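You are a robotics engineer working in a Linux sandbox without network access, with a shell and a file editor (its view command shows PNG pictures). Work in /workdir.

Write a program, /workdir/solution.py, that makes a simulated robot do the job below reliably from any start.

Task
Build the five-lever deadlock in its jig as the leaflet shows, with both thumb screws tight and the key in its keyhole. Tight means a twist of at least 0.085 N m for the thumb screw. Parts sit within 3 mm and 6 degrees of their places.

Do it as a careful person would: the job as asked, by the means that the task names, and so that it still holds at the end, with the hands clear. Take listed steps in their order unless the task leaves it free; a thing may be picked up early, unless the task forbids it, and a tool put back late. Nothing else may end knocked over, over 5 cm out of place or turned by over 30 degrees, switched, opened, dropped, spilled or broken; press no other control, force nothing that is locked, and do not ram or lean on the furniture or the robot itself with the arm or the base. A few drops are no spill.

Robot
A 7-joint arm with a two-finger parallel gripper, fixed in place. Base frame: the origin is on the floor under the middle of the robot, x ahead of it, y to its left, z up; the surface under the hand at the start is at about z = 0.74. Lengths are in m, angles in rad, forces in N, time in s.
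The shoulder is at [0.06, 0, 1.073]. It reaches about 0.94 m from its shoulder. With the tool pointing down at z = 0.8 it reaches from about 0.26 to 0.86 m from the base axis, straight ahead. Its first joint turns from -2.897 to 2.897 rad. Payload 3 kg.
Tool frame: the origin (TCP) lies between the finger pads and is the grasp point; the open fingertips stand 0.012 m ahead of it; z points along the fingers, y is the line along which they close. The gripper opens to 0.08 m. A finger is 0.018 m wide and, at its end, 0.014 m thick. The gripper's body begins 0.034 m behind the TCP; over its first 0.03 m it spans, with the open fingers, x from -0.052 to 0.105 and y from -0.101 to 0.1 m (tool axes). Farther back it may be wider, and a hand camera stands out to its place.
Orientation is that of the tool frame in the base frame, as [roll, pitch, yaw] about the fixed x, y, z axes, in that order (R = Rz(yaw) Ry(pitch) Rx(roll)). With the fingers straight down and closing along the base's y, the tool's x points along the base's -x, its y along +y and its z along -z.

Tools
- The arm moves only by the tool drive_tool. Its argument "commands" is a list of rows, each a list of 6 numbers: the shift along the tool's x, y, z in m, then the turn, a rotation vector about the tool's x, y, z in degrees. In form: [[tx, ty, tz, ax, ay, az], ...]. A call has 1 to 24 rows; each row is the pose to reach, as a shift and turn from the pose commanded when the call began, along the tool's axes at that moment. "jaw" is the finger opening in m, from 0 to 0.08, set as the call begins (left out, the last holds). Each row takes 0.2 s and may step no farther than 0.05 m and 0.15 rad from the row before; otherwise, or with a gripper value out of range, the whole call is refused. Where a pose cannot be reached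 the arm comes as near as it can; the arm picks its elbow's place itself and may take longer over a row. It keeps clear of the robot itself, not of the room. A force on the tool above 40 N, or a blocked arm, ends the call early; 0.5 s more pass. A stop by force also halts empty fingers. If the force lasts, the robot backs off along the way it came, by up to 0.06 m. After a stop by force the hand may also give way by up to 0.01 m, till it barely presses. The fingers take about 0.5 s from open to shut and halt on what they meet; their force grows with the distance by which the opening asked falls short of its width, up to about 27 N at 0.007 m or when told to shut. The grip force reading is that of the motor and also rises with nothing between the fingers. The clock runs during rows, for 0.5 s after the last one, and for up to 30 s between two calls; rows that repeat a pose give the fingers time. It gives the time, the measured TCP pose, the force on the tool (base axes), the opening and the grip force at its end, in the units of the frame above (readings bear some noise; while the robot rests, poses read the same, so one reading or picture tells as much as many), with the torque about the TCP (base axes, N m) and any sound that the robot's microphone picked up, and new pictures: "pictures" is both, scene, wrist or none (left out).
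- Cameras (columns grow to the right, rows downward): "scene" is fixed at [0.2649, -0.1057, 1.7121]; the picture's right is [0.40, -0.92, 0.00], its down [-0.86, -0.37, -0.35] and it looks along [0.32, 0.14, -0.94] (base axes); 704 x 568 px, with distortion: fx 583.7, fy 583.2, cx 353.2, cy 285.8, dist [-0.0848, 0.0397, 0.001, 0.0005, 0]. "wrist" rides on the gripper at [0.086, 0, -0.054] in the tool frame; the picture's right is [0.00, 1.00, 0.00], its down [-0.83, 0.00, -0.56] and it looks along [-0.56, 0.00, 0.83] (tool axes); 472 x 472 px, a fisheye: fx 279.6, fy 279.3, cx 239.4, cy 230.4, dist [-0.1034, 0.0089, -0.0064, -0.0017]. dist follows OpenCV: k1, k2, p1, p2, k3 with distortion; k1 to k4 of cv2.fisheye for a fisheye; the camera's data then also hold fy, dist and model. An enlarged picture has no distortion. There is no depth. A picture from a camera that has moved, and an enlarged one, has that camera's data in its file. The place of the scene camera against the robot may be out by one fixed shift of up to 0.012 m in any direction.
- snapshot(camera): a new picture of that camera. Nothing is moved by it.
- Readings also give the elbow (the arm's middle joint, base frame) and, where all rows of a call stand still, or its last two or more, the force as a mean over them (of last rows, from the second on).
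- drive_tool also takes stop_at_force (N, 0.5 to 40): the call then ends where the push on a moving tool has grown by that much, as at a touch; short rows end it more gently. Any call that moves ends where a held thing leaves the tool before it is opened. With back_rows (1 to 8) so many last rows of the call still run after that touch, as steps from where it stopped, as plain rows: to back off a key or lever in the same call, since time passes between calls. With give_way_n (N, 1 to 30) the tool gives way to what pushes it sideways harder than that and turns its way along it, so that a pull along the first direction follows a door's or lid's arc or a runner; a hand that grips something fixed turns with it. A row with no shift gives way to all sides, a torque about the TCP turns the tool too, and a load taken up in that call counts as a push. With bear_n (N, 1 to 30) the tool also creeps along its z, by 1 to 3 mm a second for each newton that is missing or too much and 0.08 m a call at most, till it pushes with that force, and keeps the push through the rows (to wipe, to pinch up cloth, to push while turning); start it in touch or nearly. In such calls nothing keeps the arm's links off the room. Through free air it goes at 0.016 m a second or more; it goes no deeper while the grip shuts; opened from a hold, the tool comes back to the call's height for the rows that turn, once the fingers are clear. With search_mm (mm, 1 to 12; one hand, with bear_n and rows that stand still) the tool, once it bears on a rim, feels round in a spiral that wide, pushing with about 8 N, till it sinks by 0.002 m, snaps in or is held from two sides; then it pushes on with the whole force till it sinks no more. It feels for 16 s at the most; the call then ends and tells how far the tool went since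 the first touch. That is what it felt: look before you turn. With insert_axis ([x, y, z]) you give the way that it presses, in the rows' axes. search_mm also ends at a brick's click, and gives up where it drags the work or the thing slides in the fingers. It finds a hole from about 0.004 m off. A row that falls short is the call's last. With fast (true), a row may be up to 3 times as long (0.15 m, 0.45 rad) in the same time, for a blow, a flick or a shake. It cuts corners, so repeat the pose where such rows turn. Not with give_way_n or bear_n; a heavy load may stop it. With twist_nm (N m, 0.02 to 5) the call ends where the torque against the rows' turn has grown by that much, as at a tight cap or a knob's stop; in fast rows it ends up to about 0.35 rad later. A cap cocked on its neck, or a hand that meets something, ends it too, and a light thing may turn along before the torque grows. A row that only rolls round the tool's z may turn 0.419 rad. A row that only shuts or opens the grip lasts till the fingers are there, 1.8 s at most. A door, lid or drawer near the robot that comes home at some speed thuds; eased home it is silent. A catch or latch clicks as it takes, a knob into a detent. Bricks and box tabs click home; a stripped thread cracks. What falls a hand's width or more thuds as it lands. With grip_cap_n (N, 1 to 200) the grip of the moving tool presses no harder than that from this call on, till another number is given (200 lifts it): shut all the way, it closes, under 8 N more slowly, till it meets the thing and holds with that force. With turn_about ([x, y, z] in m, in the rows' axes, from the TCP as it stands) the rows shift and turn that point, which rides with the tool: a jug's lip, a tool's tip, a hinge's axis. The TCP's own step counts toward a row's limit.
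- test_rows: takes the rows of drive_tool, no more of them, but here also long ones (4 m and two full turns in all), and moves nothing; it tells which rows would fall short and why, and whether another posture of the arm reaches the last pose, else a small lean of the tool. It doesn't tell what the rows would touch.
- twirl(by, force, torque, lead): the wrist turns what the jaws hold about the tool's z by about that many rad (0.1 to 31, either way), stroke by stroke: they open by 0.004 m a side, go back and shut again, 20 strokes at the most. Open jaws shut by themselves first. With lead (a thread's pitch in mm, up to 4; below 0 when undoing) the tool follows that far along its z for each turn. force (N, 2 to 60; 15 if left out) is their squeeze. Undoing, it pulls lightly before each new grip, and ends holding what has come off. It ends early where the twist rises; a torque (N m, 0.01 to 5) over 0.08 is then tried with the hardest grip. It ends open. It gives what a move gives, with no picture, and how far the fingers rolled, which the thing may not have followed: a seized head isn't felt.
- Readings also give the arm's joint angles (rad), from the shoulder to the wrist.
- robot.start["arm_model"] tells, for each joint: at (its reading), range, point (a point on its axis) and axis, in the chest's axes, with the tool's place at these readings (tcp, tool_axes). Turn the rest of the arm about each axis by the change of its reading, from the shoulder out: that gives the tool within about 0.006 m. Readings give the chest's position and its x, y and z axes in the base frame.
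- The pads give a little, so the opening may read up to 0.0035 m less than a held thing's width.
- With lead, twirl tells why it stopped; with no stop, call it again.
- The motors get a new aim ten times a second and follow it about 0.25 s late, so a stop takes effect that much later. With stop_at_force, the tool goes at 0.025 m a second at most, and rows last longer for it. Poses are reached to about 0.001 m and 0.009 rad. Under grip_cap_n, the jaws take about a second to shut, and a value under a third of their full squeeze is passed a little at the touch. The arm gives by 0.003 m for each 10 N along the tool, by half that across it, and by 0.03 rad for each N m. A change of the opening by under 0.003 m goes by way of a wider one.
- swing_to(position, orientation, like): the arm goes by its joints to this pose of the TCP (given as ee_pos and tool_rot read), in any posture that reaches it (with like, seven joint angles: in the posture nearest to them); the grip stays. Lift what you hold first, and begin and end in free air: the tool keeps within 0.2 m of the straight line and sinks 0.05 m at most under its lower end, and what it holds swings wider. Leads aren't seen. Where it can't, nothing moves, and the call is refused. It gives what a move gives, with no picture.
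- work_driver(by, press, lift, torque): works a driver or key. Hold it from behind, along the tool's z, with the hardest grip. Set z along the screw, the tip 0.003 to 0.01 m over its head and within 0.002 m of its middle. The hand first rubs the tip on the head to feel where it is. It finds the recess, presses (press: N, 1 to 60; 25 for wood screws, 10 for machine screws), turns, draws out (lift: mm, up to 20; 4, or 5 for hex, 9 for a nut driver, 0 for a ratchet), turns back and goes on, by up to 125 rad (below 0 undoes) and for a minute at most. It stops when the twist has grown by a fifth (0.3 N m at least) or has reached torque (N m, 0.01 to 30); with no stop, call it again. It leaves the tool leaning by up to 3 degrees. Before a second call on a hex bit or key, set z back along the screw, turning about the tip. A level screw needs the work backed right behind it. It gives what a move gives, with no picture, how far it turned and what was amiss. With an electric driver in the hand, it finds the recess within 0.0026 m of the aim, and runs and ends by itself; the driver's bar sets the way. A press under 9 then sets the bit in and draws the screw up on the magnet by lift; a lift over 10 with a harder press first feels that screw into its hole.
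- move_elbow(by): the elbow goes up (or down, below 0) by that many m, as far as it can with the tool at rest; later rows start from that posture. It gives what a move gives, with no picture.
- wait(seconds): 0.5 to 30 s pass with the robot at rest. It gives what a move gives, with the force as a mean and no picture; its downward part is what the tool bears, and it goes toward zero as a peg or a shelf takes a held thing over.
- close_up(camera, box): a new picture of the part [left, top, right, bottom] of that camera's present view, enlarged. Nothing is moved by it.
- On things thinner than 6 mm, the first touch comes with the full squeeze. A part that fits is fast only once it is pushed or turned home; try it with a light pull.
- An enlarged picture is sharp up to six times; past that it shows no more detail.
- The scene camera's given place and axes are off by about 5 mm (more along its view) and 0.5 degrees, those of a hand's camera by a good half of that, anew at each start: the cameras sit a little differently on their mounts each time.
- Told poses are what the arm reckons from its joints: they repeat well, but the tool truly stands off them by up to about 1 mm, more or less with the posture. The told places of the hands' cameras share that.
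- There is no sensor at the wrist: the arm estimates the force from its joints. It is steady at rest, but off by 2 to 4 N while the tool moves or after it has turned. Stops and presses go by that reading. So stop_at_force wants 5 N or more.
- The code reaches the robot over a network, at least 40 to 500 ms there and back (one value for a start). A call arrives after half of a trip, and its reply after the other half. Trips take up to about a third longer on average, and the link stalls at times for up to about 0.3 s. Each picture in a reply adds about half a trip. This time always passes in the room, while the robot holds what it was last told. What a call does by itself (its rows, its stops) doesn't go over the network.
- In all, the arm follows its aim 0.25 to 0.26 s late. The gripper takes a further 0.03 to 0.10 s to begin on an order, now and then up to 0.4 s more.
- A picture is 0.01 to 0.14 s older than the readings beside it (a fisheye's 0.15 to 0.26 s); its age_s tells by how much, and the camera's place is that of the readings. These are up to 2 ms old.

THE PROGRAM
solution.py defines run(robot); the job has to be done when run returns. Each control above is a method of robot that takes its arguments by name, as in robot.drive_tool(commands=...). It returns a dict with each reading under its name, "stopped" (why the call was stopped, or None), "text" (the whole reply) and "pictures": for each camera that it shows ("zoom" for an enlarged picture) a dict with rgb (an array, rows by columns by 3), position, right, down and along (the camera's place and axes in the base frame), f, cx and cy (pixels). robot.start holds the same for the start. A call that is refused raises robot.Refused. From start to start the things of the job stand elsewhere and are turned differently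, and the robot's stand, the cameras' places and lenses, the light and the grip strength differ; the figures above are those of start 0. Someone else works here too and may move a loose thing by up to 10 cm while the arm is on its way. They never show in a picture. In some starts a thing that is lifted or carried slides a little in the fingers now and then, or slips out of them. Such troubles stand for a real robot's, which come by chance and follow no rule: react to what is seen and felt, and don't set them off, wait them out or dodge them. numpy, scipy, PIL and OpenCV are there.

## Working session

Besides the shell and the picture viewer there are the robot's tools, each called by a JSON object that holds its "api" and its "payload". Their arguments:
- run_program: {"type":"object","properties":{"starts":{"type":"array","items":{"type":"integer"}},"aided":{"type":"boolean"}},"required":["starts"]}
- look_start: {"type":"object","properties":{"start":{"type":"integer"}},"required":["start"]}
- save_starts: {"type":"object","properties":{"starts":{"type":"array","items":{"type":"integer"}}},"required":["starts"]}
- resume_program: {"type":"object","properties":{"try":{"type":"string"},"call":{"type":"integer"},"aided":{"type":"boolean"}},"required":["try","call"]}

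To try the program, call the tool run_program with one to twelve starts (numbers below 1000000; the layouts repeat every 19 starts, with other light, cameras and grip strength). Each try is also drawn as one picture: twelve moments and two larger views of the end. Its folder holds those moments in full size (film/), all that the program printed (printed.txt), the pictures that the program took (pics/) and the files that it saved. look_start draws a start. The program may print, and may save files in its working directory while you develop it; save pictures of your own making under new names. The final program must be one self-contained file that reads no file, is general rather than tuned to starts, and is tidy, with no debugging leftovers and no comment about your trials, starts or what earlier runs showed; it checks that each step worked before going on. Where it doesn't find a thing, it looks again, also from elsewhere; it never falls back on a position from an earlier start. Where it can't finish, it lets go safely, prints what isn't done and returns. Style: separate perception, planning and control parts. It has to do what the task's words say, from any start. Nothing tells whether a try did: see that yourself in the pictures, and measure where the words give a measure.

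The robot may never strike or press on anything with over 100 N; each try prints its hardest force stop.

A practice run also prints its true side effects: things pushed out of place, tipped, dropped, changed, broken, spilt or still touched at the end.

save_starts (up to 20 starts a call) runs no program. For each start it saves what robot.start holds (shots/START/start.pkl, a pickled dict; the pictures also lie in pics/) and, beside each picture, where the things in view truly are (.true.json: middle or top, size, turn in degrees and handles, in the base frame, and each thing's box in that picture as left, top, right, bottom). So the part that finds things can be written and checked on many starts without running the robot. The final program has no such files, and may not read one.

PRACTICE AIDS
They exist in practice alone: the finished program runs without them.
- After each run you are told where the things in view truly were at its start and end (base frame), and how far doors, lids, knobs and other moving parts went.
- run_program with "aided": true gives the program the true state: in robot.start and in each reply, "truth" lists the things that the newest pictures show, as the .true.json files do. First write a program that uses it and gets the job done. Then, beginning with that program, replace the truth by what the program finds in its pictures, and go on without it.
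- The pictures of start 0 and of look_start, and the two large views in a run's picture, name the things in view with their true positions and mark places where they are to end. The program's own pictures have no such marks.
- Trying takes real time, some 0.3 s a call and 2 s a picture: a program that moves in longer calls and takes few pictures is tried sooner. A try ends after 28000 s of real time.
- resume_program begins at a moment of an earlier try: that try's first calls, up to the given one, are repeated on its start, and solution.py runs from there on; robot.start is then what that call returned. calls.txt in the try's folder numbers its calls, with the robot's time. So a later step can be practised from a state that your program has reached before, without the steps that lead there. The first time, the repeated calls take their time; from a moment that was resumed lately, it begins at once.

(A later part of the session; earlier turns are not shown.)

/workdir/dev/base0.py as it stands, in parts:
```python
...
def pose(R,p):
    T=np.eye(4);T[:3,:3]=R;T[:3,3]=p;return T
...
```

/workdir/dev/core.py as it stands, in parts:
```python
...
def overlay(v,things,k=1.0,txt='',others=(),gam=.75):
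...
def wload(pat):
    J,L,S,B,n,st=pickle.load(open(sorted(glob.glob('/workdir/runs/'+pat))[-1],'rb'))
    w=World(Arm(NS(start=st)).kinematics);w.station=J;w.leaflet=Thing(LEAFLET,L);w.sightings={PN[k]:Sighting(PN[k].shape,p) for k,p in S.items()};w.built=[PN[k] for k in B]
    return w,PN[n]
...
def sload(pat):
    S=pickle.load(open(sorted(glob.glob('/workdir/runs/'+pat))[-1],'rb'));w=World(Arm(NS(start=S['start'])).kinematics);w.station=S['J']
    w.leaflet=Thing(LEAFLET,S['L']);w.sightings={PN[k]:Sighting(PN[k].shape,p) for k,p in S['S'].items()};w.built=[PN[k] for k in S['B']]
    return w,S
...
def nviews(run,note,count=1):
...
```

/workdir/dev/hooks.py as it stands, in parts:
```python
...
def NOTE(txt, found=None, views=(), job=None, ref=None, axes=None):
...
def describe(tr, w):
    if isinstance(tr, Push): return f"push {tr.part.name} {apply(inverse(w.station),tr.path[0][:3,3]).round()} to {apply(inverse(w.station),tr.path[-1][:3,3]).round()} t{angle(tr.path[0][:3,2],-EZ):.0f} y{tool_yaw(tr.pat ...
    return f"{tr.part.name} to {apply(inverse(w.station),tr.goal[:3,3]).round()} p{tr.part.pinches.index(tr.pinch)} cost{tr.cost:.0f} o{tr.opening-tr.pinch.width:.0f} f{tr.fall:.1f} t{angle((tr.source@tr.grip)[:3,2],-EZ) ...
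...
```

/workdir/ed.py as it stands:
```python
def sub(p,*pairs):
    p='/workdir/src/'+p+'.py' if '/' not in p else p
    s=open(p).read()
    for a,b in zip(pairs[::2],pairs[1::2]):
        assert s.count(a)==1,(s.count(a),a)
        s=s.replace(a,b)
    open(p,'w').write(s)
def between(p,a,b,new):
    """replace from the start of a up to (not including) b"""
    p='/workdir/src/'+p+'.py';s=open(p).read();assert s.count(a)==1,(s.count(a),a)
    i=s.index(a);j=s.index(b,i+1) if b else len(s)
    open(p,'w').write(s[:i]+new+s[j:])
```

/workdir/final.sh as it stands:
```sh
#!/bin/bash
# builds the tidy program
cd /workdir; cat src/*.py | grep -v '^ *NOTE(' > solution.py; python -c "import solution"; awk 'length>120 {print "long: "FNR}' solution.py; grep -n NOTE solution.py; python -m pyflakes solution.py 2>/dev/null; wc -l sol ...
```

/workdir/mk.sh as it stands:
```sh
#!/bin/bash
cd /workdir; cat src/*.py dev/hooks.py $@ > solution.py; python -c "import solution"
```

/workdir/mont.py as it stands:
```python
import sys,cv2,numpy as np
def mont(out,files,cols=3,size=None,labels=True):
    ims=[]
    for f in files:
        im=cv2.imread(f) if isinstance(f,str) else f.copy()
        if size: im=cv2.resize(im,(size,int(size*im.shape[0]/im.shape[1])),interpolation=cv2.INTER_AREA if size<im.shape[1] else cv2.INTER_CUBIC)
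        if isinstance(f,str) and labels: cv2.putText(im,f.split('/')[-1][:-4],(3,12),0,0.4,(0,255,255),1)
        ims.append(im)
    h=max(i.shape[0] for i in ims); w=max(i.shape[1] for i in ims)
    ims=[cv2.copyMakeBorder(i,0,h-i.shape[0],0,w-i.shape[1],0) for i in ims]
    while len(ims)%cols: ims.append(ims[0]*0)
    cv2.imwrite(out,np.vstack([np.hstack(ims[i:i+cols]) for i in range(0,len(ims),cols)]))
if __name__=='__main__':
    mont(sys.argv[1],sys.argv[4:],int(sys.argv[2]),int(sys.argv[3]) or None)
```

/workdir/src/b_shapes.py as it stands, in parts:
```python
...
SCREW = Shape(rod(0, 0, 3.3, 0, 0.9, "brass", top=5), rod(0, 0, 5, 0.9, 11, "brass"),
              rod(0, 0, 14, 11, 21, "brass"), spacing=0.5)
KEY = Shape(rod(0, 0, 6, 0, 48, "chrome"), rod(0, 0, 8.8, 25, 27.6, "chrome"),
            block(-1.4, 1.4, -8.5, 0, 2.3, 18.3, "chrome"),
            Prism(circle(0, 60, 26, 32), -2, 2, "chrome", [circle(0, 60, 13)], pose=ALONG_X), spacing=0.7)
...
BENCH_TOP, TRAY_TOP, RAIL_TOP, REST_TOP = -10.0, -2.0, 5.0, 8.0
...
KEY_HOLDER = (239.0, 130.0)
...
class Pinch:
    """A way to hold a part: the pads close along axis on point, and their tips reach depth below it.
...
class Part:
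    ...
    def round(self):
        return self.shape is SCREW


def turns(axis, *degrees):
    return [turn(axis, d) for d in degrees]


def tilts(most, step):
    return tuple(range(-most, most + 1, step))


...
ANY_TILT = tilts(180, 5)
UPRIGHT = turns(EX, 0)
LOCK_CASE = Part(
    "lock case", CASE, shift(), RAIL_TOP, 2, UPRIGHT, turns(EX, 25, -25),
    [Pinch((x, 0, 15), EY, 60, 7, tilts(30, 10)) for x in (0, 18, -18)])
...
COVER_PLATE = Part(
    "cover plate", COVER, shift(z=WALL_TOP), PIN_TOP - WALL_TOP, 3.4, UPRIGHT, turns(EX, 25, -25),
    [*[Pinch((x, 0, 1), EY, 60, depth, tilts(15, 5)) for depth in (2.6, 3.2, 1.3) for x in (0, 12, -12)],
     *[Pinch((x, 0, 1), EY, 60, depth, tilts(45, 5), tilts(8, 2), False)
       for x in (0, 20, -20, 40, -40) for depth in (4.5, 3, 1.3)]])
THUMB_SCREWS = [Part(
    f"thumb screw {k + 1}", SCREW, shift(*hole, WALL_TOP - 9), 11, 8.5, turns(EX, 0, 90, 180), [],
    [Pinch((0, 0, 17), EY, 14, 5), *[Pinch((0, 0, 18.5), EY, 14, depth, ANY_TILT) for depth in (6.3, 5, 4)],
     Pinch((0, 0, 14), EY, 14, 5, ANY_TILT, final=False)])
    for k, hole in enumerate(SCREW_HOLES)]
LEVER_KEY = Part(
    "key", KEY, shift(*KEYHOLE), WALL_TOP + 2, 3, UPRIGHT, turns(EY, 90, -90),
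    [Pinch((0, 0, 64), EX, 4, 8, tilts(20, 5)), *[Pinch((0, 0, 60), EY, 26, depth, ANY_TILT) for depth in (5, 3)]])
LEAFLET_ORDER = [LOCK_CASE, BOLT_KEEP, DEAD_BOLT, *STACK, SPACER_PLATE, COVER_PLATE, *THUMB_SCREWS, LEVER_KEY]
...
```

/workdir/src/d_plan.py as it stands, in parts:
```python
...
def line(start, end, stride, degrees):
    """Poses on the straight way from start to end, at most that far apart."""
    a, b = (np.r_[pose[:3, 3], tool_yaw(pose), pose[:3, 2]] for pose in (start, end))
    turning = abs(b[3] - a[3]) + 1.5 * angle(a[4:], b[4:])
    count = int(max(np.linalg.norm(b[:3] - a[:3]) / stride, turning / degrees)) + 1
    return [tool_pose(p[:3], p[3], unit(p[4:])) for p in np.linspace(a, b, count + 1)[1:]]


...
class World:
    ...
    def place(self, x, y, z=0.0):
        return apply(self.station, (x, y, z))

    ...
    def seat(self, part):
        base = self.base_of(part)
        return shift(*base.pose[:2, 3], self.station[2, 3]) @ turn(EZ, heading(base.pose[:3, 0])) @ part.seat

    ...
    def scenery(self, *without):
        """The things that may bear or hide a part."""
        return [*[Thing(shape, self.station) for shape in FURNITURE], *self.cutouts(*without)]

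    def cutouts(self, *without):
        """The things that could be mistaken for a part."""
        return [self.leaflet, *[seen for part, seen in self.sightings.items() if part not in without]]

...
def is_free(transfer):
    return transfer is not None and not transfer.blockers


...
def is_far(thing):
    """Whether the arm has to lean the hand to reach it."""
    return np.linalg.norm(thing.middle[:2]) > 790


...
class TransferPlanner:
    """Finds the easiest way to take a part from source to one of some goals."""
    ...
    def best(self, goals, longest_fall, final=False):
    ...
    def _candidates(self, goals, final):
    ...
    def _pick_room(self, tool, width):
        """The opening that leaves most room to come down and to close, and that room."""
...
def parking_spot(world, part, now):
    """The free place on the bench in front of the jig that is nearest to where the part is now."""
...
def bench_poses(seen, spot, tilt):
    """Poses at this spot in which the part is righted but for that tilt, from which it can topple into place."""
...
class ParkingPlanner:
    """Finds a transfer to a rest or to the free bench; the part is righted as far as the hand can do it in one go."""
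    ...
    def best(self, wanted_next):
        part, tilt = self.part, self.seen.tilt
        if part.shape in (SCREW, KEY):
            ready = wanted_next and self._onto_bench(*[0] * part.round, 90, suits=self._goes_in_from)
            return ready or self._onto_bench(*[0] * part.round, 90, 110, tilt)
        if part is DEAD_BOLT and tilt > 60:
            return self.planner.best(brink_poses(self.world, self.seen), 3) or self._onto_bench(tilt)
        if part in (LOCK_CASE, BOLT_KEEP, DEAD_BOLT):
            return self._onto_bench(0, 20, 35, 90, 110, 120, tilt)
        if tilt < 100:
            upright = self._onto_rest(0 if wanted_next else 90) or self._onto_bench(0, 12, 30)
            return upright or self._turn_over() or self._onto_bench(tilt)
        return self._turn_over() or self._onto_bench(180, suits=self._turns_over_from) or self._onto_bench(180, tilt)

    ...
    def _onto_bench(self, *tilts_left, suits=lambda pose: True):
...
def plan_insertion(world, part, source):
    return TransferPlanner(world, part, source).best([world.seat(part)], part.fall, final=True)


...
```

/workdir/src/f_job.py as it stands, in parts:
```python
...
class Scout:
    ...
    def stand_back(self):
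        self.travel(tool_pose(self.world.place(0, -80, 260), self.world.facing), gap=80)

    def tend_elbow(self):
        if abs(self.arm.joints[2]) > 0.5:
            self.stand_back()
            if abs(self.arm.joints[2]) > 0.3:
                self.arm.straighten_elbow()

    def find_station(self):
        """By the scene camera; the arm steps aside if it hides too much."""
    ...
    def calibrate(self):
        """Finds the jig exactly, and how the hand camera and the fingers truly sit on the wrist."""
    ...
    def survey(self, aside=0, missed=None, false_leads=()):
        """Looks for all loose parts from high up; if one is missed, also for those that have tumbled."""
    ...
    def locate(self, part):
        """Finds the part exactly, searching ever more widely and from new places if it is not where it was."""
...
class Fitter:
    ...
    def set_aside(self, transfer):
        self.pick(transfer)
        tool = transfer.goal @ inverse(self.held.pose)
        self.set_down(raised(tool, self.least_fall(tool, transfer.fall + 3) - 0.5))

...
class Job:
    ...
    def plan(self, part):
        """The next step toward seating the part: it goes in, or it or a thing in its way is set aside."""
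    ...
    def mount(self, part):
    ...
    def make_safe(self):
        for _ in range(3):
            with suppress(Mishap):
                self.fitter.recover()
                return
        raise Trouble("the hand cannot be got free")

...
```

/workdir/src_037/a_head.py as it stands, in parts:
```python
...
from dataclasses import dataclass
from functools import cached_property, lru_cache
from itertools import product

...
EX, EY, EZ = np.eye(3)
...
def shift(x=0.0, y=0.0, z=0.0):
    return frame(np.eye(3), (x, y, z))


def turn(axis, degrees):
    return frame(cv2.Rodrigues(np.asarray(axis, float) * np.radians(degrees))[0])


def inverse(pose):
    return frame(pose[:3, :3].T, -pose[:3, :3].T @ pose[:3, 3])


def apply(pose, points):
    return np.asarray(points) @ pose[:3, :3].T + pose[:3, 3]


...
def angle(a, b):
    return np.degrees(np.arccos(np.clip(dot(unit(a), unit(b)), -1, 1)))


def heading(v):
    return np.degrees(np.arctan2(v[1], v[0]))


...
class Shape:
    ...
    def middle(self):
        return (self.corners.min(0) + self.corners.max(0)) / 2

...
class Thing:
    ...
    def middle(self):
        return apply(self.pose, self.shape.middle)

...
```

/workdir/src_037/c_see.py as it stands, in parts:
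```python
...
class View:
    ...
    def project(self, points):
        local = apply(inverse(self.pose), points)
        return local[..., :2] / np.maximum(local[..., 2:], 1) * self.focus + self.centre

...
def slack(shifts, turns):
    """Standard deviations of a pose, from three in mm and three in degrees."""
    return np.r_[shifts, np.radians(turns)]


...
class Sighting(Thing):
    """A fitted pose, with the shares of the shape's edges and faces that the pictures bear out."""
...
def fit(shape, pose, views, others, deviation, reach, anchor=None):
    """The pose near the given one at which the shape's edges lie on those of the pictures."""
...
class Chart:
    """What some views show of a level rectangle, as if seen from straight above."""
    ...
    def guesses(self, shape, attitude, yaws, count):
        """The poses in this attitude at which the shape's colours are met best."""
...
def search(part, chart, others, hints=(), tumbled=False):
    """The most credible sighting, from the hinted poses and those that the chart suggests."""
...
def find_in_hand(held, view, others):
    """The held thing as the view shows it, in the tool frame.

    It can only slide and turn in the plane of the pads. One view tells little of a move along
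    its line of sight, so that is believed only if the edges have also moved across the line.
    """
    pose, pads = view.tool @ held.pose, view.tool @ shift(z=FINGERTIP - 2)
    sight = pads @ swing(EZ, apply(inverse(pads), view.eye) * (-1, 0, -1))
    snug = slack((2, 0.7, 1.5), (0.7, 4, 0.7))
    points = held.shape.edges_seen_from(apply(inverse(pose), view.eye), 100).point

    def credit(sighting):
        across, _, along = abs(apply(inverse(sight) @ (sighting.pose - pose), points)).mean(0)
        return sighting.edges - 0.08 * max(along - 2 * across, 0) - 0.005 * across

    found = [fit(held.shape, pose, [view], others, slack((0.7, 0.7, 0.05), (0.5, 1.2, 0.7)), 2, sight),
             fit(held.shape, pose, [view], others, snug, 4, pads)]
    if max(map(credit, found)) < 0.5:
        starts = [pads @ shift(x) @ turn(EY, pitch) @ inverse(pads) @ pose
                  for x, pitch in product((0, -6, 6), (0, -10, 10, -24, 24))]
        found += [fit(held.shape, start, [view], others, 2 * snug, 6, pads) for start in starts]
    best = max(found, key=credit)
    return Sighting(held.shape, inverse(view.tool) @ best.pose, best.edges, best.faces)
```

```bash
cd /workdir && cat > e.py <<'X'
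from ed import *
sub('c_see', '''    its line of sight, so that is believed only if the edges have also moved across the line.
''', '''    its line of sight, so that is believed only if the edges have also moved across the line,
    and never of a screw that is seen end on.
''', '''    found = [fit(held.shape, pose, [view], others, slack((0.7, 0.7, 0.05), (0.5, 1.2, 0.7)), 2, sight),
             fit(held.shape, pose, [view], others, snug, 4, pads)]
    if max(map(credit, found)) < 0.5:
        starts = [pads @ shift(x) @ turn(EY, pitch) @ inverse(pads) @ pose
                  for x, pitch in product((0, -6, 6), (0, -10, 10, -24, 24))]
        found += [fit(held.shape, start, [view], others, 2 * snug, 6, pads) for start in starts]
''', '''    found = [fit(held.shape, pose, [view], others, slack((0.7, 0.7, 0.05), (0.5, 1.2, 0.7)), 2, sight)]
    if held.shape is not SCREW or angle(pose[:3, 2], view.eye - pose[:3, 3]) > 22:
        found.append(fit(held.shape, pose, [view], others, snug, 4, pads))
        if max(map(credit, found)) < 0.5:
            starts = [pads @ shift(x) @ turn(EY, pitch) @ inverse(pads) @ pose
                      for x, pitch in product((0, -6, 6), (0, -10, 10, -24, 24))]
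            found += [fit(held.shape, start, [view], others, 2 * snug, 6, pads) for start in starts]
''')
sub('b_shapes', '''    [Pinch((0, 0, 17), EY, 14, 5), *[Pinch((0, 0, 18.5), EY, 14, depth, ANY_TILT) for depth in (6.3, 5, 4)],
     Pinch((0, 0, 14), EY, 14, 5, ANY_TILT, final=False)])
''', '''    [Pinch((0, 0, 17), EY, 14, 5), *[Pinch((0, 0, 18.5), EY, 14, depth, tilts(65, 5)) for depth in (6.3, 5, 4)],
     *[Pinch((0, 0, z), EY, 14, depth, ANY_TILT, final=False) for z, depth in ((17, 6), (14, 5), (18.5, 4))],
     Pinch((0, 0, 1.2), EY, 5, 1.1, (180,), final=False)])
''')
X
PYTHONPATH=. python e.py; grep -H "PLAN key" runs/0[23]*/notes.txt | grep -v " p0 " | cut -c1-130 | tail; cat > dev/lay.py <<'X'

# test only: a short job in which screws and key are first laid on the bench
def _lay(self, part, k):
    w = self.world
    try:
        self.scout.tend_elbow(); self.scout.locate(part)
        P = ParkingPlanner(w, part, w.sightings[part].pose); spot = parking_spot(w, part, w.place(0, -160))
        if P.seen.tilt < 20 and not (is_far(P.seen) and part.round):
            t = P.planner.best([shift(*spot + 1.5 * EZ) @ turn(EZ, yaw + 77 * k) @ turn(EX, 30) for yaw in range(0, 360, 120 if part.round else 30)], 8)
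            if is_free(t): NOTE('TEST lay ' + describe(t, w)); self.fitter.set_aside(t)
    except Mishap as e:
        NOTE(f'TEST mishap {e}'); self.make_safe()
def _b(self):
    self.scout.find_station(); self.scout.calibrate(); self.scout.survey()
    LEAFLET_ORDER[:] = [LOCK_CASE, COVER_PLATE, *THUMB_SCREWS, LEVER_KEY]
    for k, part in enumerate(LEAFLET_ORDER):
        if k > 1: _lay(self, part, k)
        self.mount(part)
    self.scout.stand_back()
Job.build = _b
Job.advance_screw = lambda self, screw: True
X
./mk.sh dev/lay.py
```

```text
(no output)
```

{"api": "run_program", "payload": {"starts": [135,141,138,137]}}

```text
start 135: the program ran to its end; ended at 1034 s after 608 calls; force stops 0; side effects: none; picture: runs/039_start135/film.png
truly, at the start (base frame, m): lock case middle [0.209, 0.638, 0.759], turned 159.0 degrees; bolt keep middle [0.523, 0.633, 0.75], turned 83.0 degrees; dead bolt middle [0.487, 0.752, 0.749], turned -30.0 degrees; red lever middle [0.585, 0.445, 0.759], turned -45.0 degrees; white lever middle [0.487, 0.455, 0.759], turned -45.0 degrees; blue lever middle [0.628, 0.489, 0.759], turned -45.0 degrees; black lever middle [0.541, 0.401, 0.759], turned -45.0 degrees; green lever middle [0.531, 0.499, 0.759], turned -45.0 degrees; spacer plate middle [0.572, 0.542, 0.759], turned -43.0 degrees; cover plate middle [0.343, 0.785, 0.759], turned -36.0 degrees; lever key middle [0.667, 0.516, 0.784], turned -45.0 degrees; thumb screw middle [0.355, 0.635, 0.761], turned -3.0 degrees; thumb screw middle [0.343, 0.428, 0.75], turned -145.0 degrees; detent ring middle [0.515, 0.229, 0.752], turned -45.0 degrees; rivet middle [0.163, 0.793, 0.765], turned -45.0 degrees; face cap middle [0.573, 0.27, 0.753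], turned -45.0 degrees
truly, at the end (base frame, m): lock case middle [0.406, 0.593, 0.763], turned -45.0 degrees; bolt keep middle [0.523, 0.633, 0.75], turned 83.0 degrees; dead bolt middle [0.487, 0.752, 0.749], turned -30.0 degrees; red lever middle [0.585, 0.445, 0.759], turned -45.0 degrees; white lever middle [0.487, 0.455, 0.759], turned -45.0 degrees; blue lever middle [0.628, 0.489, 0.759], turned -45.0 degrees; black lever middle [0.541, 0.401, 0.759], turned -45.0 degrees; green lever middle [0.531, 0.499, 0.759], turned -45.0 degrees; spacer plate middle [0.572, 0.542, 0.759], turned -43.0 degrees; cover plate middle [0.406, 0.593, 0.772], turned -45.0 degrees; lever key middle [0.393, 0.581, 0.786], turned -45.0 degrees; thumb screw middle [0.393, 0.637, 0.777], turned -151.0 degrees; thumb screw middle [0.42, 0.549, 0.777], turned -81.0 degrees; rivet middle [0.163, 0.793, 0.765], turned -45.0 degrees; rivet middle [0.197, 0.827, 0.765], turned -45.0 degrees; face cap middle [0.573, 0.27, 0.753], turned -45.0 degrees
The lock is built.
Traceback (most recent call last):
  File "solution.py", line 2370, in run
    try: _run(r)
         ~~~~^^^
  File "solution.py", line 2317, in run
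    job.report()
    ~~~~~~~~~~^^
  File "solution.py", line 2307, in report
    if screw in self.world.built and not felt[-1]:
                                         ~~~~^^^^
IndexError: list index out of range

sim 1034 s, cpu 261 s, 608 calls, 381 MB

start 141: the program ran to its end; ended at 706 s after 424 calls; force stops 0; side effects: none; picture: runs/039_start141/film.png
truly, at the start (base frame, m): lock case middle [0.183, 0.599, 0.753], turned -91.0 degrees; bolt keep middle [0.282, 0.5, 0.75], turned -150.0 degrees; dead bolt middle [0.436, 0.765, 0.753], turned 177.0 degrees; red lever middle [0.549, 0.48, 0.759], turned -45.0 degrees; white lever middle [0.448, 0.493, 0.759], turned -45.0 degrees; blue lever middle [0.593, 0.524, 0.759], turned -45.0 degrees; black lever middle [0.503, 0.435, 0.759], turned -46.0 degrees; green lever middle [0.496, 0.534, 0.759], turned -45.0 degrees; spacer plate middle [0.55, 0.594, 0.749], turned -47.0 degrees; cover plate middle [0.311, 0.821, 0.759], turned -46.0 degrees; lever key middle [0.631, 0.551, 0.784], turned -45.0 degrees; thumb screw middle [0.414, 0.631, 0.757], turned 135.0 degrees; thumb screw middle [0.464, 0.653, 0.75], turned -18.0 degrees; detent ring middle [0.479, 0.264, 0.752], turned -45.0 degrees; face cap middle [0.537, 0.305, 0.753], turned -45.0 degrees; contact rotor middle [0.519, 0.225, 0.757], turned -45.0 degrees
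truly, at the end (base frame, m): lock case middle [0.37, 0.628, 0.763], turned -45.0 degrees; bolt keep middle [0.282, 0.5, 0.75], turned -150.0 degrees; dead bolt middle [0.436, 0.765, 0.753], turned 177.0 degrees; red lever middle [0.549, 0.48, 0.759], turned -45.0 degrees; white lever middle [0.448, 0.493, 0.759], turned -45.0 degrees; blue lever middle [0.593, 0.524, 0.759], turned -45.0 degrees; black lever middle [0.503, 0.435, 0.759], turned -46.0 degrees; green lever middle [0.496, 0.534, 0.759], turned -45.0 degrees; spacer plate middle [0.55, 0.594, 0.749], turned -47.0 degrees; cover plate middle [0.37, 0.628, 0.772], turned -45.0 degrees; lever key middle [0.206, 0.534, 0.749], turned 165.0 degrees; thumb screw middle [0.384, 0.584, 0.777], turned 115.0 degrees; thumb screw middle [0.357, 0.672, 0.777], turned -15.0 degrees; rivet middle [0.128, 0.828, 0.765], turned -45.0 degrees; rivet middle [0.162, 0.862, 0.765], turned -45.0 degrees; deadlock leaflet middle [0.56, 0.873, 0.873], turned -42.0 degrees
Stopped: the key cannot be found.
Not fitted: key.
Traceback (most recent call last):
  File "solution.py", line 2370, in run
    try: _run(r)
         ~~~~^^^
  File "solution.py", line 2317, in run
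    job.report()
    ~~~~~~~~~~^^
  File "solution.py", line 2307, in report
    if screw in self.world.built and not felt[-1]:
                                         ~~~~^^^^
IndexError: list index out of range

sim 706 s, cpu 190 s, 424 calls, 419 MB

start 138: the program ran to its end; ended at 1686 s after 832 calls; force stops 0; side effects: none; picture: runs/039_start138/film.png
truly, at the start (base frame, m): lock case middle [0.52, 0.306, 0.761], turned -176.0 degrees; bolt keep middle [0.415, 0.153, 0.75], turned -99.0 degrees; dead bolt middle [0.514, 0.403, 0.753], turned -173.0 degrees; red lever middle [0.628, -0.099, 0.759], turned -90.0 degrees; white lever middle [0.557, -0.011, 0.758], turned -90.0 degrees; blue lever middle [0.69, -0.099, 0.759], turned -90.0 degrees; black lever middle [0.57, -0.096, 0.759], turned -88.0 degrees; green lever middle [0.617, -0.022, 0.757], turned -90.0 degrees; spacer plate middle [0.692, -0.019, 0.759], turned -97.0 degrees; cover plate middle [0.707, 0.307, 0.759], turned -91.0 degrees; lever key middle [0.736, -0.107, 0.784], turned -90.0 degrees; thumb screw middle [0.697, 0.145, 0.75], turned -173.0 degrees; thumb screw middle [0.416, -0.14, 0.75], turned 84.0 degrees; face cap middle [0.496, -0.214, 0.753], turned -90.0 degrees; detent ring middle [0.426, -0.202, 0.752], turned -90.0 degrees; contact rotor middle [0.426, -0.258, 0.757], turned -90.0 degrees
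truly, at the end (base frame, m): lock case middle [0.606, 0.132, 0.763], turned -90.0 degrees; bolt keep middle [0.415, 0.153, 0.75], turned -99.0 degrees; dead bolt middle [0.514, 0.403, 0.753], turned -173.0 degrees; red lever middle [0.628, -0.099, 0.759], turned -90.0 degrees; white lever middle [0.445, -0.017, 0.741], turned -90.0 degrees; blue lever middle [0.69, -0.099, 0.759], turned -90.0 degrees; black lever middle [0.57, -0.096, 0.759], turned -88.0 degrees; green lever middle [0.617, -0.022, 0.757], turned -90.0 degrees; spacer plate middle [0.692, -0.019, 0.759], turned -97.0 degrees; cover plate middle [0.607, 0.132, 0.772], turned -90.0 degrees; lever key middle [0.428, 0.243, 0.751], turned -52.0 degrees; thumb screw middle [0.628, 0.173, 0.777], turned 80.0 degrees; thumb screw middle [0.585, 0.091, 0.777], turned 126.0 degrees; rivet middle [0.576, 0.445, 0.765], turned -90.0 degrees; rivet middle [0.624, 0.445, 0.765], turned -90.0 degrees; deadlock leaflet middle [0.905, 0.127, 0.873], turned -88.0 degrees
Stopped: the key cannot be found.
Not fitted: key.
Traceback (most recent call last):
  File "solution.py", line 2370, in run
    try: _run(r)
         ~~~~^^^
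  File "solution.py", line 2317, in run
    job.report()
    ~~~~~~~~~~^^
  File "solution.py", line 2307, in report
    if screw in self.world.built and not felt[-1]:
                                         ~~~~^^^^
IndexError: list index out of range

sim 1686 s, cpu 805 s, 832 calls, 444 MB

start 137: the program ran to its end; ended at 623 s after 377 calls; force stops 0; side effects: none; picture: runs/039_start137/film.png
truly, at the start (base frame, m): lock case middle [0.259, 0.492, 0.753], turned 6.0 degrees; bolt keep middle [0.13, 0.559, 0.75], turned 157.0 degrees; dead bolt middle [0.242, 0.625, 0.757], turned -126.0 degrees; red lever middle [0.506, 0.439, 0.758], turned -45.0 degrees; white lever middle [0.416, 0.455, 0.759], turned -45.0 degrees; blue lever middle [0.558, 0.489, 0.759], turned -45.0 degrees; black lever middle [0.47, 0.401, 0.759], turned -45.0 degrees; green lever middle [0.46, 0.503, 0.759], turned -48.0 degrees; spacer plate middle [0.508, 0.542, 0.759], turned -46.0 degrees; cover plate middle [0.277, 0.795, 0.759], turned -45.0 degrees; lever key middle [0.596, 0.516, 0.784], turned -45.0 degrees; thumb screw middle [0.454, 0.603, 0.75], turned 136.0 degrees; thumb screw middle [0.609, 0.569, 0.75], turned -132.0 degrees; detent ring middle [0.444, 0.229, 0.752], turned -45.0 degrees; face cap middle [0.502, 0.27, 0.753], turned -45.0 degrees; contact rotor middle [0.484, 0.19, 0.757], turned -45.0 degrees
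truly, at the end (base frame, m): lock case middle [0.335, 0.593, 0.763], turned -45.0 degrees; bolt keep middle [0.13, 0.559, 0.75], turned 157.0 degrees; dead bolt middle [0.242, 0.625, 0.757], turned -126.0 degrees; red lever middle [0.506, 0.439, 0.758], turned -45.0 degrees; white lever middle [0.416, 0.455, 0.759], turned -45.0 degrees; blue lever middle [0.558, 0.489, 0.759], turned -45.0 degrees; black lever middle [0.47, 0.401, 0.759], turned -45.0 degrees; green lever middle [0.46, 0.503, 0.759], turned -48.0 degrees; spacer plate middle [0.508, 0.542, 0.759], turned -46.0 degrees; cover plate middle [0.335, 0.593, 0.772], turned -45.0 degrees; lever key middle [0.219, 0.446, 0.751], turned -52.0 degrees; thumb screw middle [0.322, 0.638, 0.777], turned 30.0 degrees; thumb screw middle [0.349, 0.549, 0.777], turned -156.0 degrees; rivet middle [0.092, 0.793, 0.765], turned -45.0 degrees; deadlock leaflet middle [0.482, 0.835, 0.873], turned -48.0 degrees; rivet middle [0.126, 0.827, 0.765], turned -45.0 degrees
Stopped: the key cannot be found.
Not fitted: key.
Traceback (most recent call last):
  File "solution.py", line 2370, in run
    try: _run(r)
         ~~~~^^^
  File "solution.py", line 2317, in run
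    job.report()
    ~~~~~~~~~~^^
  File "solution.py", line 2307, in report
    if screw in self.world.built and not felt[-1]:
                                         ~~~~^^^^
IndexError: list index out of range

sim 623 s, cpu 167 s, 377 calls, 423 MB
```

```bash
cd /workdir; for s in 135 141 138 137; do echo == $s; grep -E "TEST|MISHAP|STOPPED|PLAN.*(screw|key)|down|key" runs/039_start$s/notes.txt | sed -n '/TEST/,$p' | grep -Ev "hover|twirl" | sed -E 's/ c[0-9]+ / /; s/\. / /g; s/\.\]/]/g; s/ (thumb|lever)//; s/does not sit in.*/slip/; s/\]\[.*//; s/([ [ef-])0\./\1./g' | cut -c1-80; done
```

```text
== 135
52 TEST lay screw 1 to [-25 -160 -9] p0 cost4 o14 f.0 t0/30 y99/19
58 PLAN screw 1 to [-35 -123 -3] p6 cost9 o14 f.0 t1/0 y19/-71
64 PLAN screw 1 to [-41 23 12] p2 cost26 o14 f7.8 t25/65 y109/130
72 down 8.8 False err[0 0 8.8
77 TEST lay screw 2 to [25 -160 -9] p0 cost2 o14 f.0 t0/30 y30/96
83 PLAN screw 2 to [-2 -130 -3] p6 cost10 o14 f.0 t0/0 y-82/8
89 PLAN screw 2 to [41 -21 12] p1 cost24 o14 f8.4 t26/65 y8/-90
97 down 8.8 False err[-.6 .1 8.4
101 inspect key e.61 f.76 [239.4 130.1 -1.9] y-.1 t0.2
102 TEST lay key to [25 -160 -9] p1 cost6 o14 f.0 t13/31 y90/80
106 in hand key e.64 f.94 d[-0 .2 -.7
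107 inspect key e.00 f.00 [130.4 -706.2 -750.6] y44.8 t0.0
108 around key e.55 f.96 [39.4 -142.8 -4.3] y47.1 t94.0
109 around key e.55 f.96 [39.4 -142.8 -4.3] y47.1 t94.0
110 inspect key e.56 f.88 [40.5 -143.3 -4.3] y59.0 t92.8
111 PLAN key to [56 -124 -6] p1 cost8 o14 f2.5 t1/1 y-10/-10
115 in hand key e.61 f.92 d[1 -.2 .4
116 inspect key e.56 f.91 [56 -122.1 -4.3] y53.1 t92.7
117 PLAN key to [-0 -17 0] p2 cost19 o14 f2.6 t19/70 y-9/90
120 MISHAP the fingers have missed the key
121 inspect key e.10 f.14 [67.6 -168.3 -7.8] y-176.2 t8.3
122 around key e.54 f.95 [59.2 -121.5 -3.3] y102.6 t93.9
123 around key e.54 f.95 [59.2 -121.5 -3.3] y102.6 t93.9
124 inspect key e.54 f.88 [60.4 -122 -4] y69.4 t92.9
125 PLAN key to [-0 -17 0] p1 cost14 o9 f.0 t24/65 y0/90
129 STOPPED drive_tool stopped in row 3: the held thing left the tool; the comma
130 MISHAP stopped in row 3: the held thing left the tool; the commanded pose is
131 inspect key e.36 f.48 [60.8 -114.3 -4.9] y32.8 t92.3
132 around key e.55 f.93 [95.2 -128 -3.6] y9.4 t93.4
133 around key e.55 f.93 [95.2 -128 -3.6] y9.4 t93.4
134 inspect key e.61 f.88 [96.6 -129.7 -4.2] y23.7 t92.8
135 PLAN key to [98 -124 -6] p1 cost8 o14 f2.6 t1/1 y-42/3
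139 in hand key e.64 f.94 d[.7 0 .1
140 inspect key e.55 f.91 [97.5 -123.2 -4.7] y61.5 t92.4
141 PLAN key to [-0 -17 0] p1 cost15 o9 f.0 t24/65 y4/90
145 in hand key e.50 f.80 d[.8 -.8 -.9
146 in hand key e.72 f.89 d[.4 .1 1.5
149 down .0 False err[.1 -.2 .4
150 in hand key e.73 f.97 d[.1 -.1 .2
151 inspect key e.69 f.96 [-.5 -17 -.1] y0.1 t0.1
152 seat key e.69 f.96 d[-.4 .2 -.1
== 141
94 TEST lay key to [-75 -160 -9] p1 cost6 o14 f.0 t14/31 y90/80
98 in hand key e.64 f.93 d[.2 .1 -.9
99 inspect key e.00 f.00 [182.1 -706 -750.5] y45.0 t0.0
100 around key e.26 f.38 [-45.5 -195.3 -6.5] y33.5 t4.2
101 around key e.26 f.38 [-45.5 -195.3 -6.5] y33.5 t4.2
110 survey key e.60 f.99 [-5.8 40.9 5.6] y89.1 t23.2
111 inspect key e.24 f.74 [-4 11.9 64.3] y90.0 t151.9
120 survey key e.25 f.79 [24.6 27.4 1.3] y102.0 t13.7
121 survey key e.72 f.98 [20.4 43.1 -1] y90.2 t26.3
122 inspect key e.37 f.77 [12 43.3 4.3] y-90.0 t28.8
131 survey key e.57 f.94 [-41.4 -198.7 -13.1] y28.9 t5.1
133 inspect key e.00 f.00 [182.1 -706 -750.5] y45.0 t0.0
142 survey key e.60 f.94 [-55 -168 -.1] y-153.0 t11.7
143 inspect key e.10 f.18 [-49.5 -202.8 -.3] y-149.5 t8.0
== 138
42 TEST lay screw 1 to [25 -120 -9] p0 cost2 o14 f.0 t0/30 y31/64
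48 PLAN screw 1 to [41 -115 -3] p6 cost11 o14 f.0 t5/5 y63/-117
54 PLAN screw 1 to [-41 22 12] p1 cost24 o14 f8.5 t26/65 y64/90
62 down 8.8 False err[-.1 -.1 8.7
67 TEST lay screw 2 to [25 -120 -9] p0 cost2 o14 f.0 t0/30 y50/21
73 PLAN screw 2 to [54 -110 -3] p6 cost8 o14 f.0 t0/0 y21/21
79 PLAN screw 2 to [29 -110 -3] p6 cost8 o14 f.0 t0/0 y21/21
85 PLAN screw 2 to [54 -110 -3] p6 cost8 o14 f.0 t0/0 y20/20
91 PLAN screw 2 to [29 -110 -3] p5 cost10 o14 f.0 t10/10 y20/20
97 PLAN screw 2 to [3 -110 -3] p5 cost10 o14 f.0 t10/10 y19/19
103 PLAN screw 2 to [28 -110 -3] p6 cost8 o14 f.0 t1/0 y19/19
109 PLAN screw 2 to [3 -110 -3] p5 cost10 o14 f.0 t10/10 y18/18
115 PLAN screw 2 to [-22 -110 -3] p5 cost10 o14 f.0 t10/10 y17/17
121 PLAN screw 2 to [3 -110 -3] p6 cost8 o14 f.0 t1/0 y17/17
127 PLAN screw 2 to [28 -110 -3] p5 cost10 o14 f.0 t10/10 y16/16
133 PLAN screw 2 to [3 -110 -3] p6 cost9 o14 f.0 t5/5 y15/15
139 PLAN screw 2 to [-34 -95 -3] p6 cost12 o14 f.0 t0/0 y195/60
152 PLAN screw 2 to [41 -21 12] p1 cost23 o14 f8.4 t26/65 y60/-90
160 down 8.2 False err[-0 -.8 8.2
164 inspect key e.61 f.80 [238.1 131.1 -2.7] y0.1 t0.1
165 TEST lay key to [-125 -160 -9] p0 cost3 o14 f.0 t20/10 y-0/38
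169 in hand key e.60 f.87 d[.6 -1.1 -.3
170 inspect key e.00 f.00 [134.3 -605.4 -750.4] y90.3 t0.0
171 around key e.30 f.36 [-114.8 -175.9 -20.4] y-142.8 t9.9
172 around key e.30 f.36 [-114.8 -175.9 -20.4] y-142.8 t9.9
181 survey key e.54 f.97 [22.2 36 2.4] y88.7 t17.7
182 survey key e.70 f1.00 [14.5 41.5 4.9] y-89.5 t23.8
183 inspect key e.28 f.74 [11 44.7 3.7] y-90.4 t27.6
192 survey key e.26 f.81 [29.5 18.5 -4.8] y82.2 t6.3
193 survey key e.27 f.81 [35 10.7 68.4] y85.4 t177.7
194 survey key e.40 f.77 [-140.1 -144.5 -11.7] y39.3 t73.7
195 inspect key e.18 f.68 [-137.5 -144 -4.1] y38.2 t83.4
204 survey key e.17 f.83 [-8.3 21.3 -2] y-89.0 t8.7
205 survey key e.17 f.83 [-8.3 21.3 -2] y-89.0 t8.7
206 survey key e.30 f.55 [307.1 -111.7 -4.6] y175.2 t10.2
207 inspect key e.00 f.00 [134.3 -605.4 -750.4] y90.3 t0.0
216 survey key e.48 f.97 [-4.4 33.5 5.4] y90.9 t14.3
217 survey key e.63 f.99 [-7.9 37.6 13] y90.9 t21.9
218 inspect key e.28 f.81 [10.2 40 9.4] y89.8 t31.5
== 137
42 TEST lay screw 1 to [25 -160 -9] p0 cost1 o14 f.0 t0/30 y31/19
48 PLAN screw 1 to [29 -190 -3] p6 cost8 o14 f.0 t0/0 y20/20
54 PLAN screw 1 to [-42 22 12] p2 cost27 o14 f8.0 t25/65 y200/110
62 down 8.8 False err[-.4 -.6 8.9
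68 PLAN screw 2 to [40 -21 12] p0 cost4 o14 f1.0 t0/0 y53/30
76 down 2.0 True err[.2 .4 4.6
80 inspect key e.65 f.80 [239.4 129.1 -1.8] y0.0 t0.1
81 TEST lay key to [25 -160 -9] p0 cost3 o14 f.0 t15/15 y-0/-7
85 in hand key e.67 f.88 d[.1 -.3 0
86 inspect key e.16 f.51 [21 -198.8 -8.2] y169.1 t38.0
87 around key e.00 f.00 [178.9 -655.9 -750.4] y44.7 t0.0
88 around key e.00 f.00 [178.9 -655.9 -750.4] y44.7 t0.0
97 survey key e.60 f1.00 [-2.8 40.8 5.1] y-90.1 t22.9
98 inspect key e.29 f.71 [-10.8 42.6 1] y-89.7 t29.0
107 survey key e.75 f.93 [23.6 -176 -.6] y-7.6 t8.5
108 inspect key e.00 f.00 [178.9 -655.9 -750.4] y44.7 t0.0
117 survey key e.48 f.77 [24.5 -194.5 -5.6] y-6.7 t11.0
118 survey key e.48 f.77 [24.5 -194.5 -5.6] y-6.7 t11.0
119 survey key e.54 f.93 [11.5 -197.4 64.4] y-7.7 t170.0
120 inspect key e.20 f.53 [12.9 -194 68] y-.3 t173.2
129 survey key e.55 f1.00 [23.7 43.7 -1.7] y-88.7 t22.2
130 survey key e.68 f1.00 [37.3 41.6 .5] y-90.6 t25.1
131 inspect key e.35 f.90 [37.5 45 -6] y-90.7 t29.2
```

```bash
cd /workdir; cat > e.py <<'X'
from ed import *
sub('b_shapes', '''WALL_TOP + 2, 3, UPRIGHT, turns(EY, 90, -90),''', '''WALL_TOP + 2, 3, turns(EY, 90, -90), [],''')
X
PYTHONPATH=. python e.py; cd dev; cat > t.py <<'X'
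from core import *
from multiprocessing import Pool
def one(a):
    run,n,true=a;w,S=sload(run+'/s04_*');V=nviews(run,n,2);p=LEVER_KEY;mid=np.r_[w.sightings.pop(p).middle[:2],w.station[2,3]-4]
    ch=Chart(V,shift(*mid),[p.shape.radius+115]*2,w.cutouts());f=search(p,ch,w.scenery(),tumbled=True)
    G=[round(float(np.linalg.norm(apply(g,KEY.middle)[:2]-true[:2]))) for a in p.attitudes for g in ch.guesses(KEY,a,np.arange(0,360,12),3)]
    for k,v in enumerate(V):
        c=v.project(np.array(true,float)).astype(int);im=overlay(v,[f],2);cv2.imwrite(f'/tmp/k{run[-3:]}_{k}.png',cv2.getRectSubPix(im,(360,360),(2.*c[0],2.*c[1])))
    return f'{run} e{f.edges:.2f} f{f.faces:.2f} t{f.tilt:.0f} off{np.linalg.norm(f.middle[:2]-true[:2]):.0f} {G}'
def two(n):
    w,p=wload(f'039_start138/w{n:03d}*');seen=w.sightings[p];spot=parking_spot(w,p,seen.middle);out=[apply(inverse(w.station),spot).round(),seen.tilt]
    for g in bench_poses(seen,spot,90):
        P=TransferPlanner(w,p,g);r={}
        for t in P._candidates([w.seat(p)],True):
            if angle((t.source@t.grip)[:3,2],-EZ)<27: r[p.pinches.index(t.pinch)]=round(float(P._pick_room(t.source@t.grip,14)[1].min()),1)
        out.append((round(heading(g[:3,2])-w.facing),r))
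    return out
with Pool(2) as P:
    for s in P.imap(one,[('039_start141',100,(206,534,745)),('039_start138',171,(428,243,745)),('039_start137',87,(219,446,745))]): print(s)
    for s in P.imap(two,[72,78]): print(s)
X
time python t.py; cd ..; python mont.py pics/a.png 3 360 /tmp/k1*.png; grep -h -B3 -E "left the tool|does not sit" runs/03[3-8]*/notes.txt | grep -B2 MISHAP | grep -oE "in hand [a-z]+ ?(lever|plate|screw|case|keep|bolt)?" | sort | uniq -c | tr '\n' ' '
```

```text
039_start141 e0.26 f0.55 t90 off1 [1, 15, 2, 4, 14, 3]
039_start138 e0.00 f0.00 t0 off492 [3, 1, 16, 1, 1, 21]
039_start137 e0.00 f0.00 t0 off497 [2, 0, 20, 3, 1, 18]
[array([  50., -100.,  -10.]), np.float64(89.50548638145206), (21, {1: -6.4, 2: -5.1, 3: -4.1}), (66, {1: -inf, 2: -inf, 3: -inf}), (-24, {1: -6.4, 2: -5.1, 3: -4.1}), (111, {1: -inf, 2: -inf, 3: -inf}), (-69, {1: -5.8, 2: -7.1, 3: -7.9}), (156, {1: -inf, 2: -inf, 3: -inf}), (-114, {1: 2.9, 2: 4.2, 3: 5.2}), (-159, {1: -inf, 2: -inf, 3: -inf})]
[array([  25., -100.,  -10.]), np.float64(89.5002284623257), (21, {1: -6.4, 2: -5.1, 3: -5.3}), (66, {1: -inf, 2: -inf, 3: -inf}), (-24, {1: -6.4, 2: -5.1, 3: -4.2}), (111, {1: -inf, 2: -inf, 3: -inf}), (-69, {1: -4.4, 2: -3.9, 3: -3.2}), (156, {1: -inf, 2: -inf, 3: -inf}), (-114, {1: 2.9, 2: 4.2, 3: 5.2}), (-159, {1: -inf, 2: -inf, 3: -inf})]
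      4 in hand black lever       2 in hand bolt keep       6 in hand cover plate       2 in hand dead bolt       1 in hand green lever       2 in hand lock case       3 in hand red lever       3 in hand spacer plate       2 in hand thumb screw       2 in hand white lever 
real	0m3.206s
user	0m4.079s
sys	0m0.465s
```

View /workdir/pics/a.png

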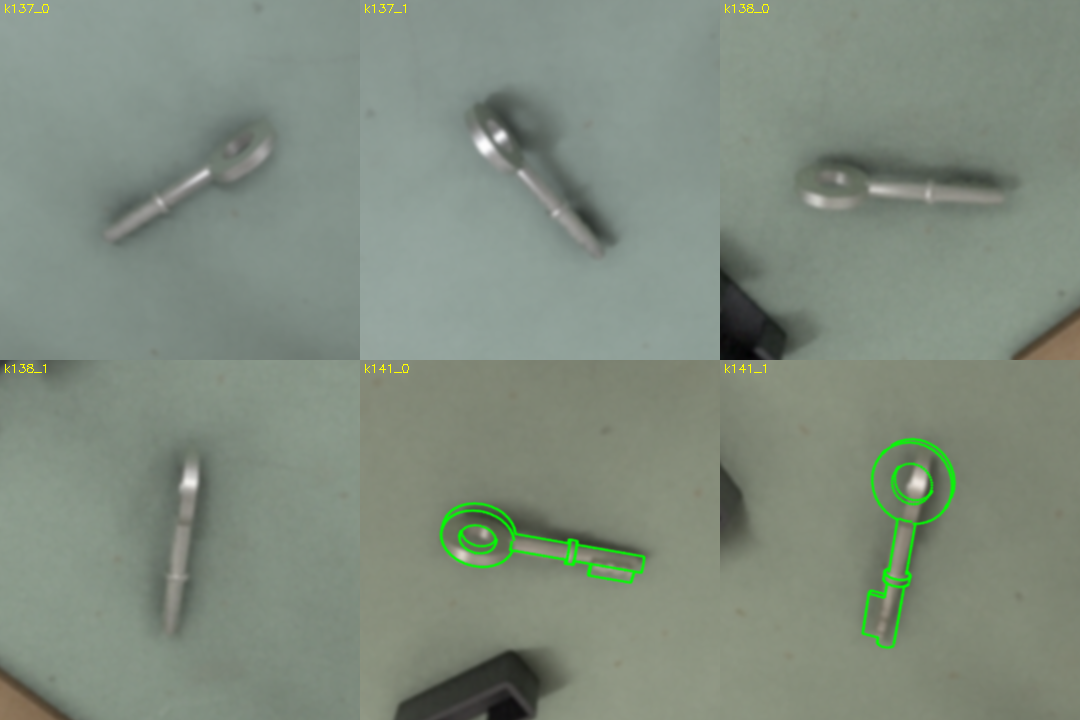

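```bash
cd /workdir; cat > e.py <<'X'
from ed import *
sub('b_shapes', '''turns(EY, 90, -90), [],
    [Pinch((0, 0, 64), EX, 4, 8, tilts(20, 5)), *[Pinch((0, 0, 60), EY, 26, depth, ANY_TILT) for depth in (5, 3)]])''', '''turns(EY, 90, -90), turns(EX, 85, -80),
    [Pinch((0, 0, 64), EX, 4, 8, tilts(20, 5)), *[Pinch((0, 0, 60), EY, 26, depth, ANY_TILT) for depth in (5, 3)],
     Pinch((0, 0, 60), EX, 4, 10, ANY_TILT)])''')
sub('d_plan', '''            return ready or self._onto_bench(*[0] * part.round, 90, 110, tilt)
''', '''            ready = ready or wanted_next and self._onto_bench(90, suits=partial(plan_insertion, self.world, part))
            return ready or self._onto_bench(*[0] * part.round, 90, 110, tilt)
''')
sub('a_head', 'lru_cache\n', 'lru_cache, partial\n')
X
PYTHONPATH=. python e.py; grep -n "^from\|^import" src/a_head.py; cd dev; cat > t.py <<'X'
from core import *
from multiprocessing import Pool
def one(a):
    run,n,m,true=a;w,S=sload(run+'/s04_*');p=LEVER_KEY;out=[run]
    w.sightings[p]=Sighting(KEY,w.station@shift(*KEY_HOLDER,TRAY_TOP));out.append(describe(plan_insertion(w,p,w.sightings.pop(p).pose),w))
    for V,pl,h in ((nviews(run,m,9),w.station@shift(z=-4),(350,300)),(nviews(run,n,2),shift(*true),[150,150])):
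        f=search(p,Chart(V,pl,h,w.cutouts()),w.scenery(),tumbled=True)
        out.append(f'e{f.edges:.2f} f{f.faces:.2f} t{f.tilt:.0f} roll{f.pose[2,1]:.1f} off{np.linalg.norm(f.middle[:2]-true[:2]):.0f}')
    w.sightings={q:s for q,s in w.sightings.items() if q in w.built};w.sightings[p]=f
    j=NS(world=w,presses=Counter(),fitter=NS(push=0,insert=1,set_aside=2),scout=NS(locate=lambda p:0))
    try: out.append(describe(Job.plan(j,p)[1],w))
    except Mishap as e: out.append(str(e))
    return out
with Pool(2) as P:
    for s in P.imap(one,[('039_start141',100,110,(206,534,745)),('039_start138',171,181,(428,243,745)),('039_start137',87,97,(219,446,745))]): print(s)
X
time timeout 200 python t.py
```

```text
7:from collections import Counter
8:from contextlib import suppress
9:from dataclasses import dataclass
10:from functools import cached_property, lru_cache, partial
11:from itertools import product
13:import cv2
14:import numpy as np
15:from scipy.spatial.transform import Rotation
['039_start141', 'key to [ -1. -18.   0.] p0 cost2 o14 f0.0 t4/0 y-0/-0 ', 'e0.55 f0.91 t112 roll0.9 off230', 'e0.51 f0.82 t79 roll-1.0 off0', 'key to [ -1. -18.   0.] p3 cost18 o14 f0.0 t24/55 y30/180 ']
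['039_start138', 'key to [ -0. -17.   0.] p0 cost2 o14 f0.0 t4/0 y-0/-0 ', 'e0.65 f0.99 t17 roll-0.1 off243', 'e0.46 f0.83 t84 roll1.0 off1', 'key to [-136. -196.    3.] p3 cost11 o14 f0.0 t6/0 y38/83 ']
['039_start137', 'key to [ -1. -17.  -0.] p0 cost2 o14 f0.0 t4/0 y0/0 ', 'e0.60 f0.94 t79 roll0.9 off224', 'e0.42 f0.72 t85 roll1.0 off1', 'key to [ -1. -17.  -0.] p3 cost27 o14 f0.0 t45/40 y173/180 ']
real	0m14.105s
user	0m26.804s
sys	0m0.646s
```

```bash
cd /workdir; cat > e.py <<'X'
from ed import *
sub('f_job', '''                    raise
                self.make_safe()
''', '''                    raise
                print(f"Looking at the {part.name} again: {mishap}.")
                self.make_safe()
''')
X
PYTHONPATH=. python e.py; ./final.sh; head -22 solution.py; grep -n "#" solution.py | grep -v "# ===" | cut -c1-150 | awk -F'#' '{print $2}' | head -50; head -5 runs/038_start144/calls.txt | cut -c1-200; cp solution.py sol_040.bak
```

```text
2307 solution.py
"""Builds the five-lever deadlock in its jig.

The file has five parts: geometry, the shapes of the things, perception,
planning and control, followed by the job that ties them together.
Lengths are in mm and poses are 4 x 4 matrices; only Arm speaks in metres.
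"""
from collections import Counter
from contextlib import suppress
from dataclasses import dataclass
from functools import cached_property, lru_cache, partial
from itertools import product

import cv2
import numpy as np
from scipy.spatial.transform import Rotation

# =============================================================================
# Geometry
# =============================================================================

EX, EY, EZ = np.eye(3)

 Geometry
 Shapes
 outline in (y, z), drawn out along x
 outline in (x, z), drawn out along -y
 Places in the case, whose origin is the middle of its underside.
 The work station. Its origin is where the case sits in the jig; x points to the keep, y to the leaflet.
 The hand, in the tool frame.
 Perception
 Colours as multiples of the bench's: ranges of log(red / green), log(blue / green) and brightness.
 Planning
 the tool's yaw against the arm's heading with the last joint in mid range
 between the fingers and what they must not touch
 how many degrees the key can lean in its holder
 the opening with which the fingers go round a screw's head
 how many degrees they turn it at a time
 more room than this makes no difference
 the hand's body keeps that much farther off than the fingers
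 and the forearm, which comes low only if the hand leans far, that much
 room is measured with the fingers that much higher, as they may brush what the part lies on
 Control
 the share of a miss that the next move makes up for
 a larger miss than this means that the tool is held up
 and with this one it pushes with about 12 N
 caps on the grip's force, in N
 The job
 the quality of a sighting that ends a search
 the least that is believed after a close look
 the least that is believed from afar
 the least that is worth a close look when nothing better is seen
 the share of a part's edges that a single view has to bear out
 N m, safely above the 0.085 that counts as tight
 the wrist feels the seat only if the screw comes to it running freely, so it starts that high
 steps for one part
 how often the same mishap may befall it
1 1.8 s drive_tool
2 3.0 s drive_tool
3 3.3 s close_up
4 7.8 s drive_tool
5 10.2 s drive_tool
```

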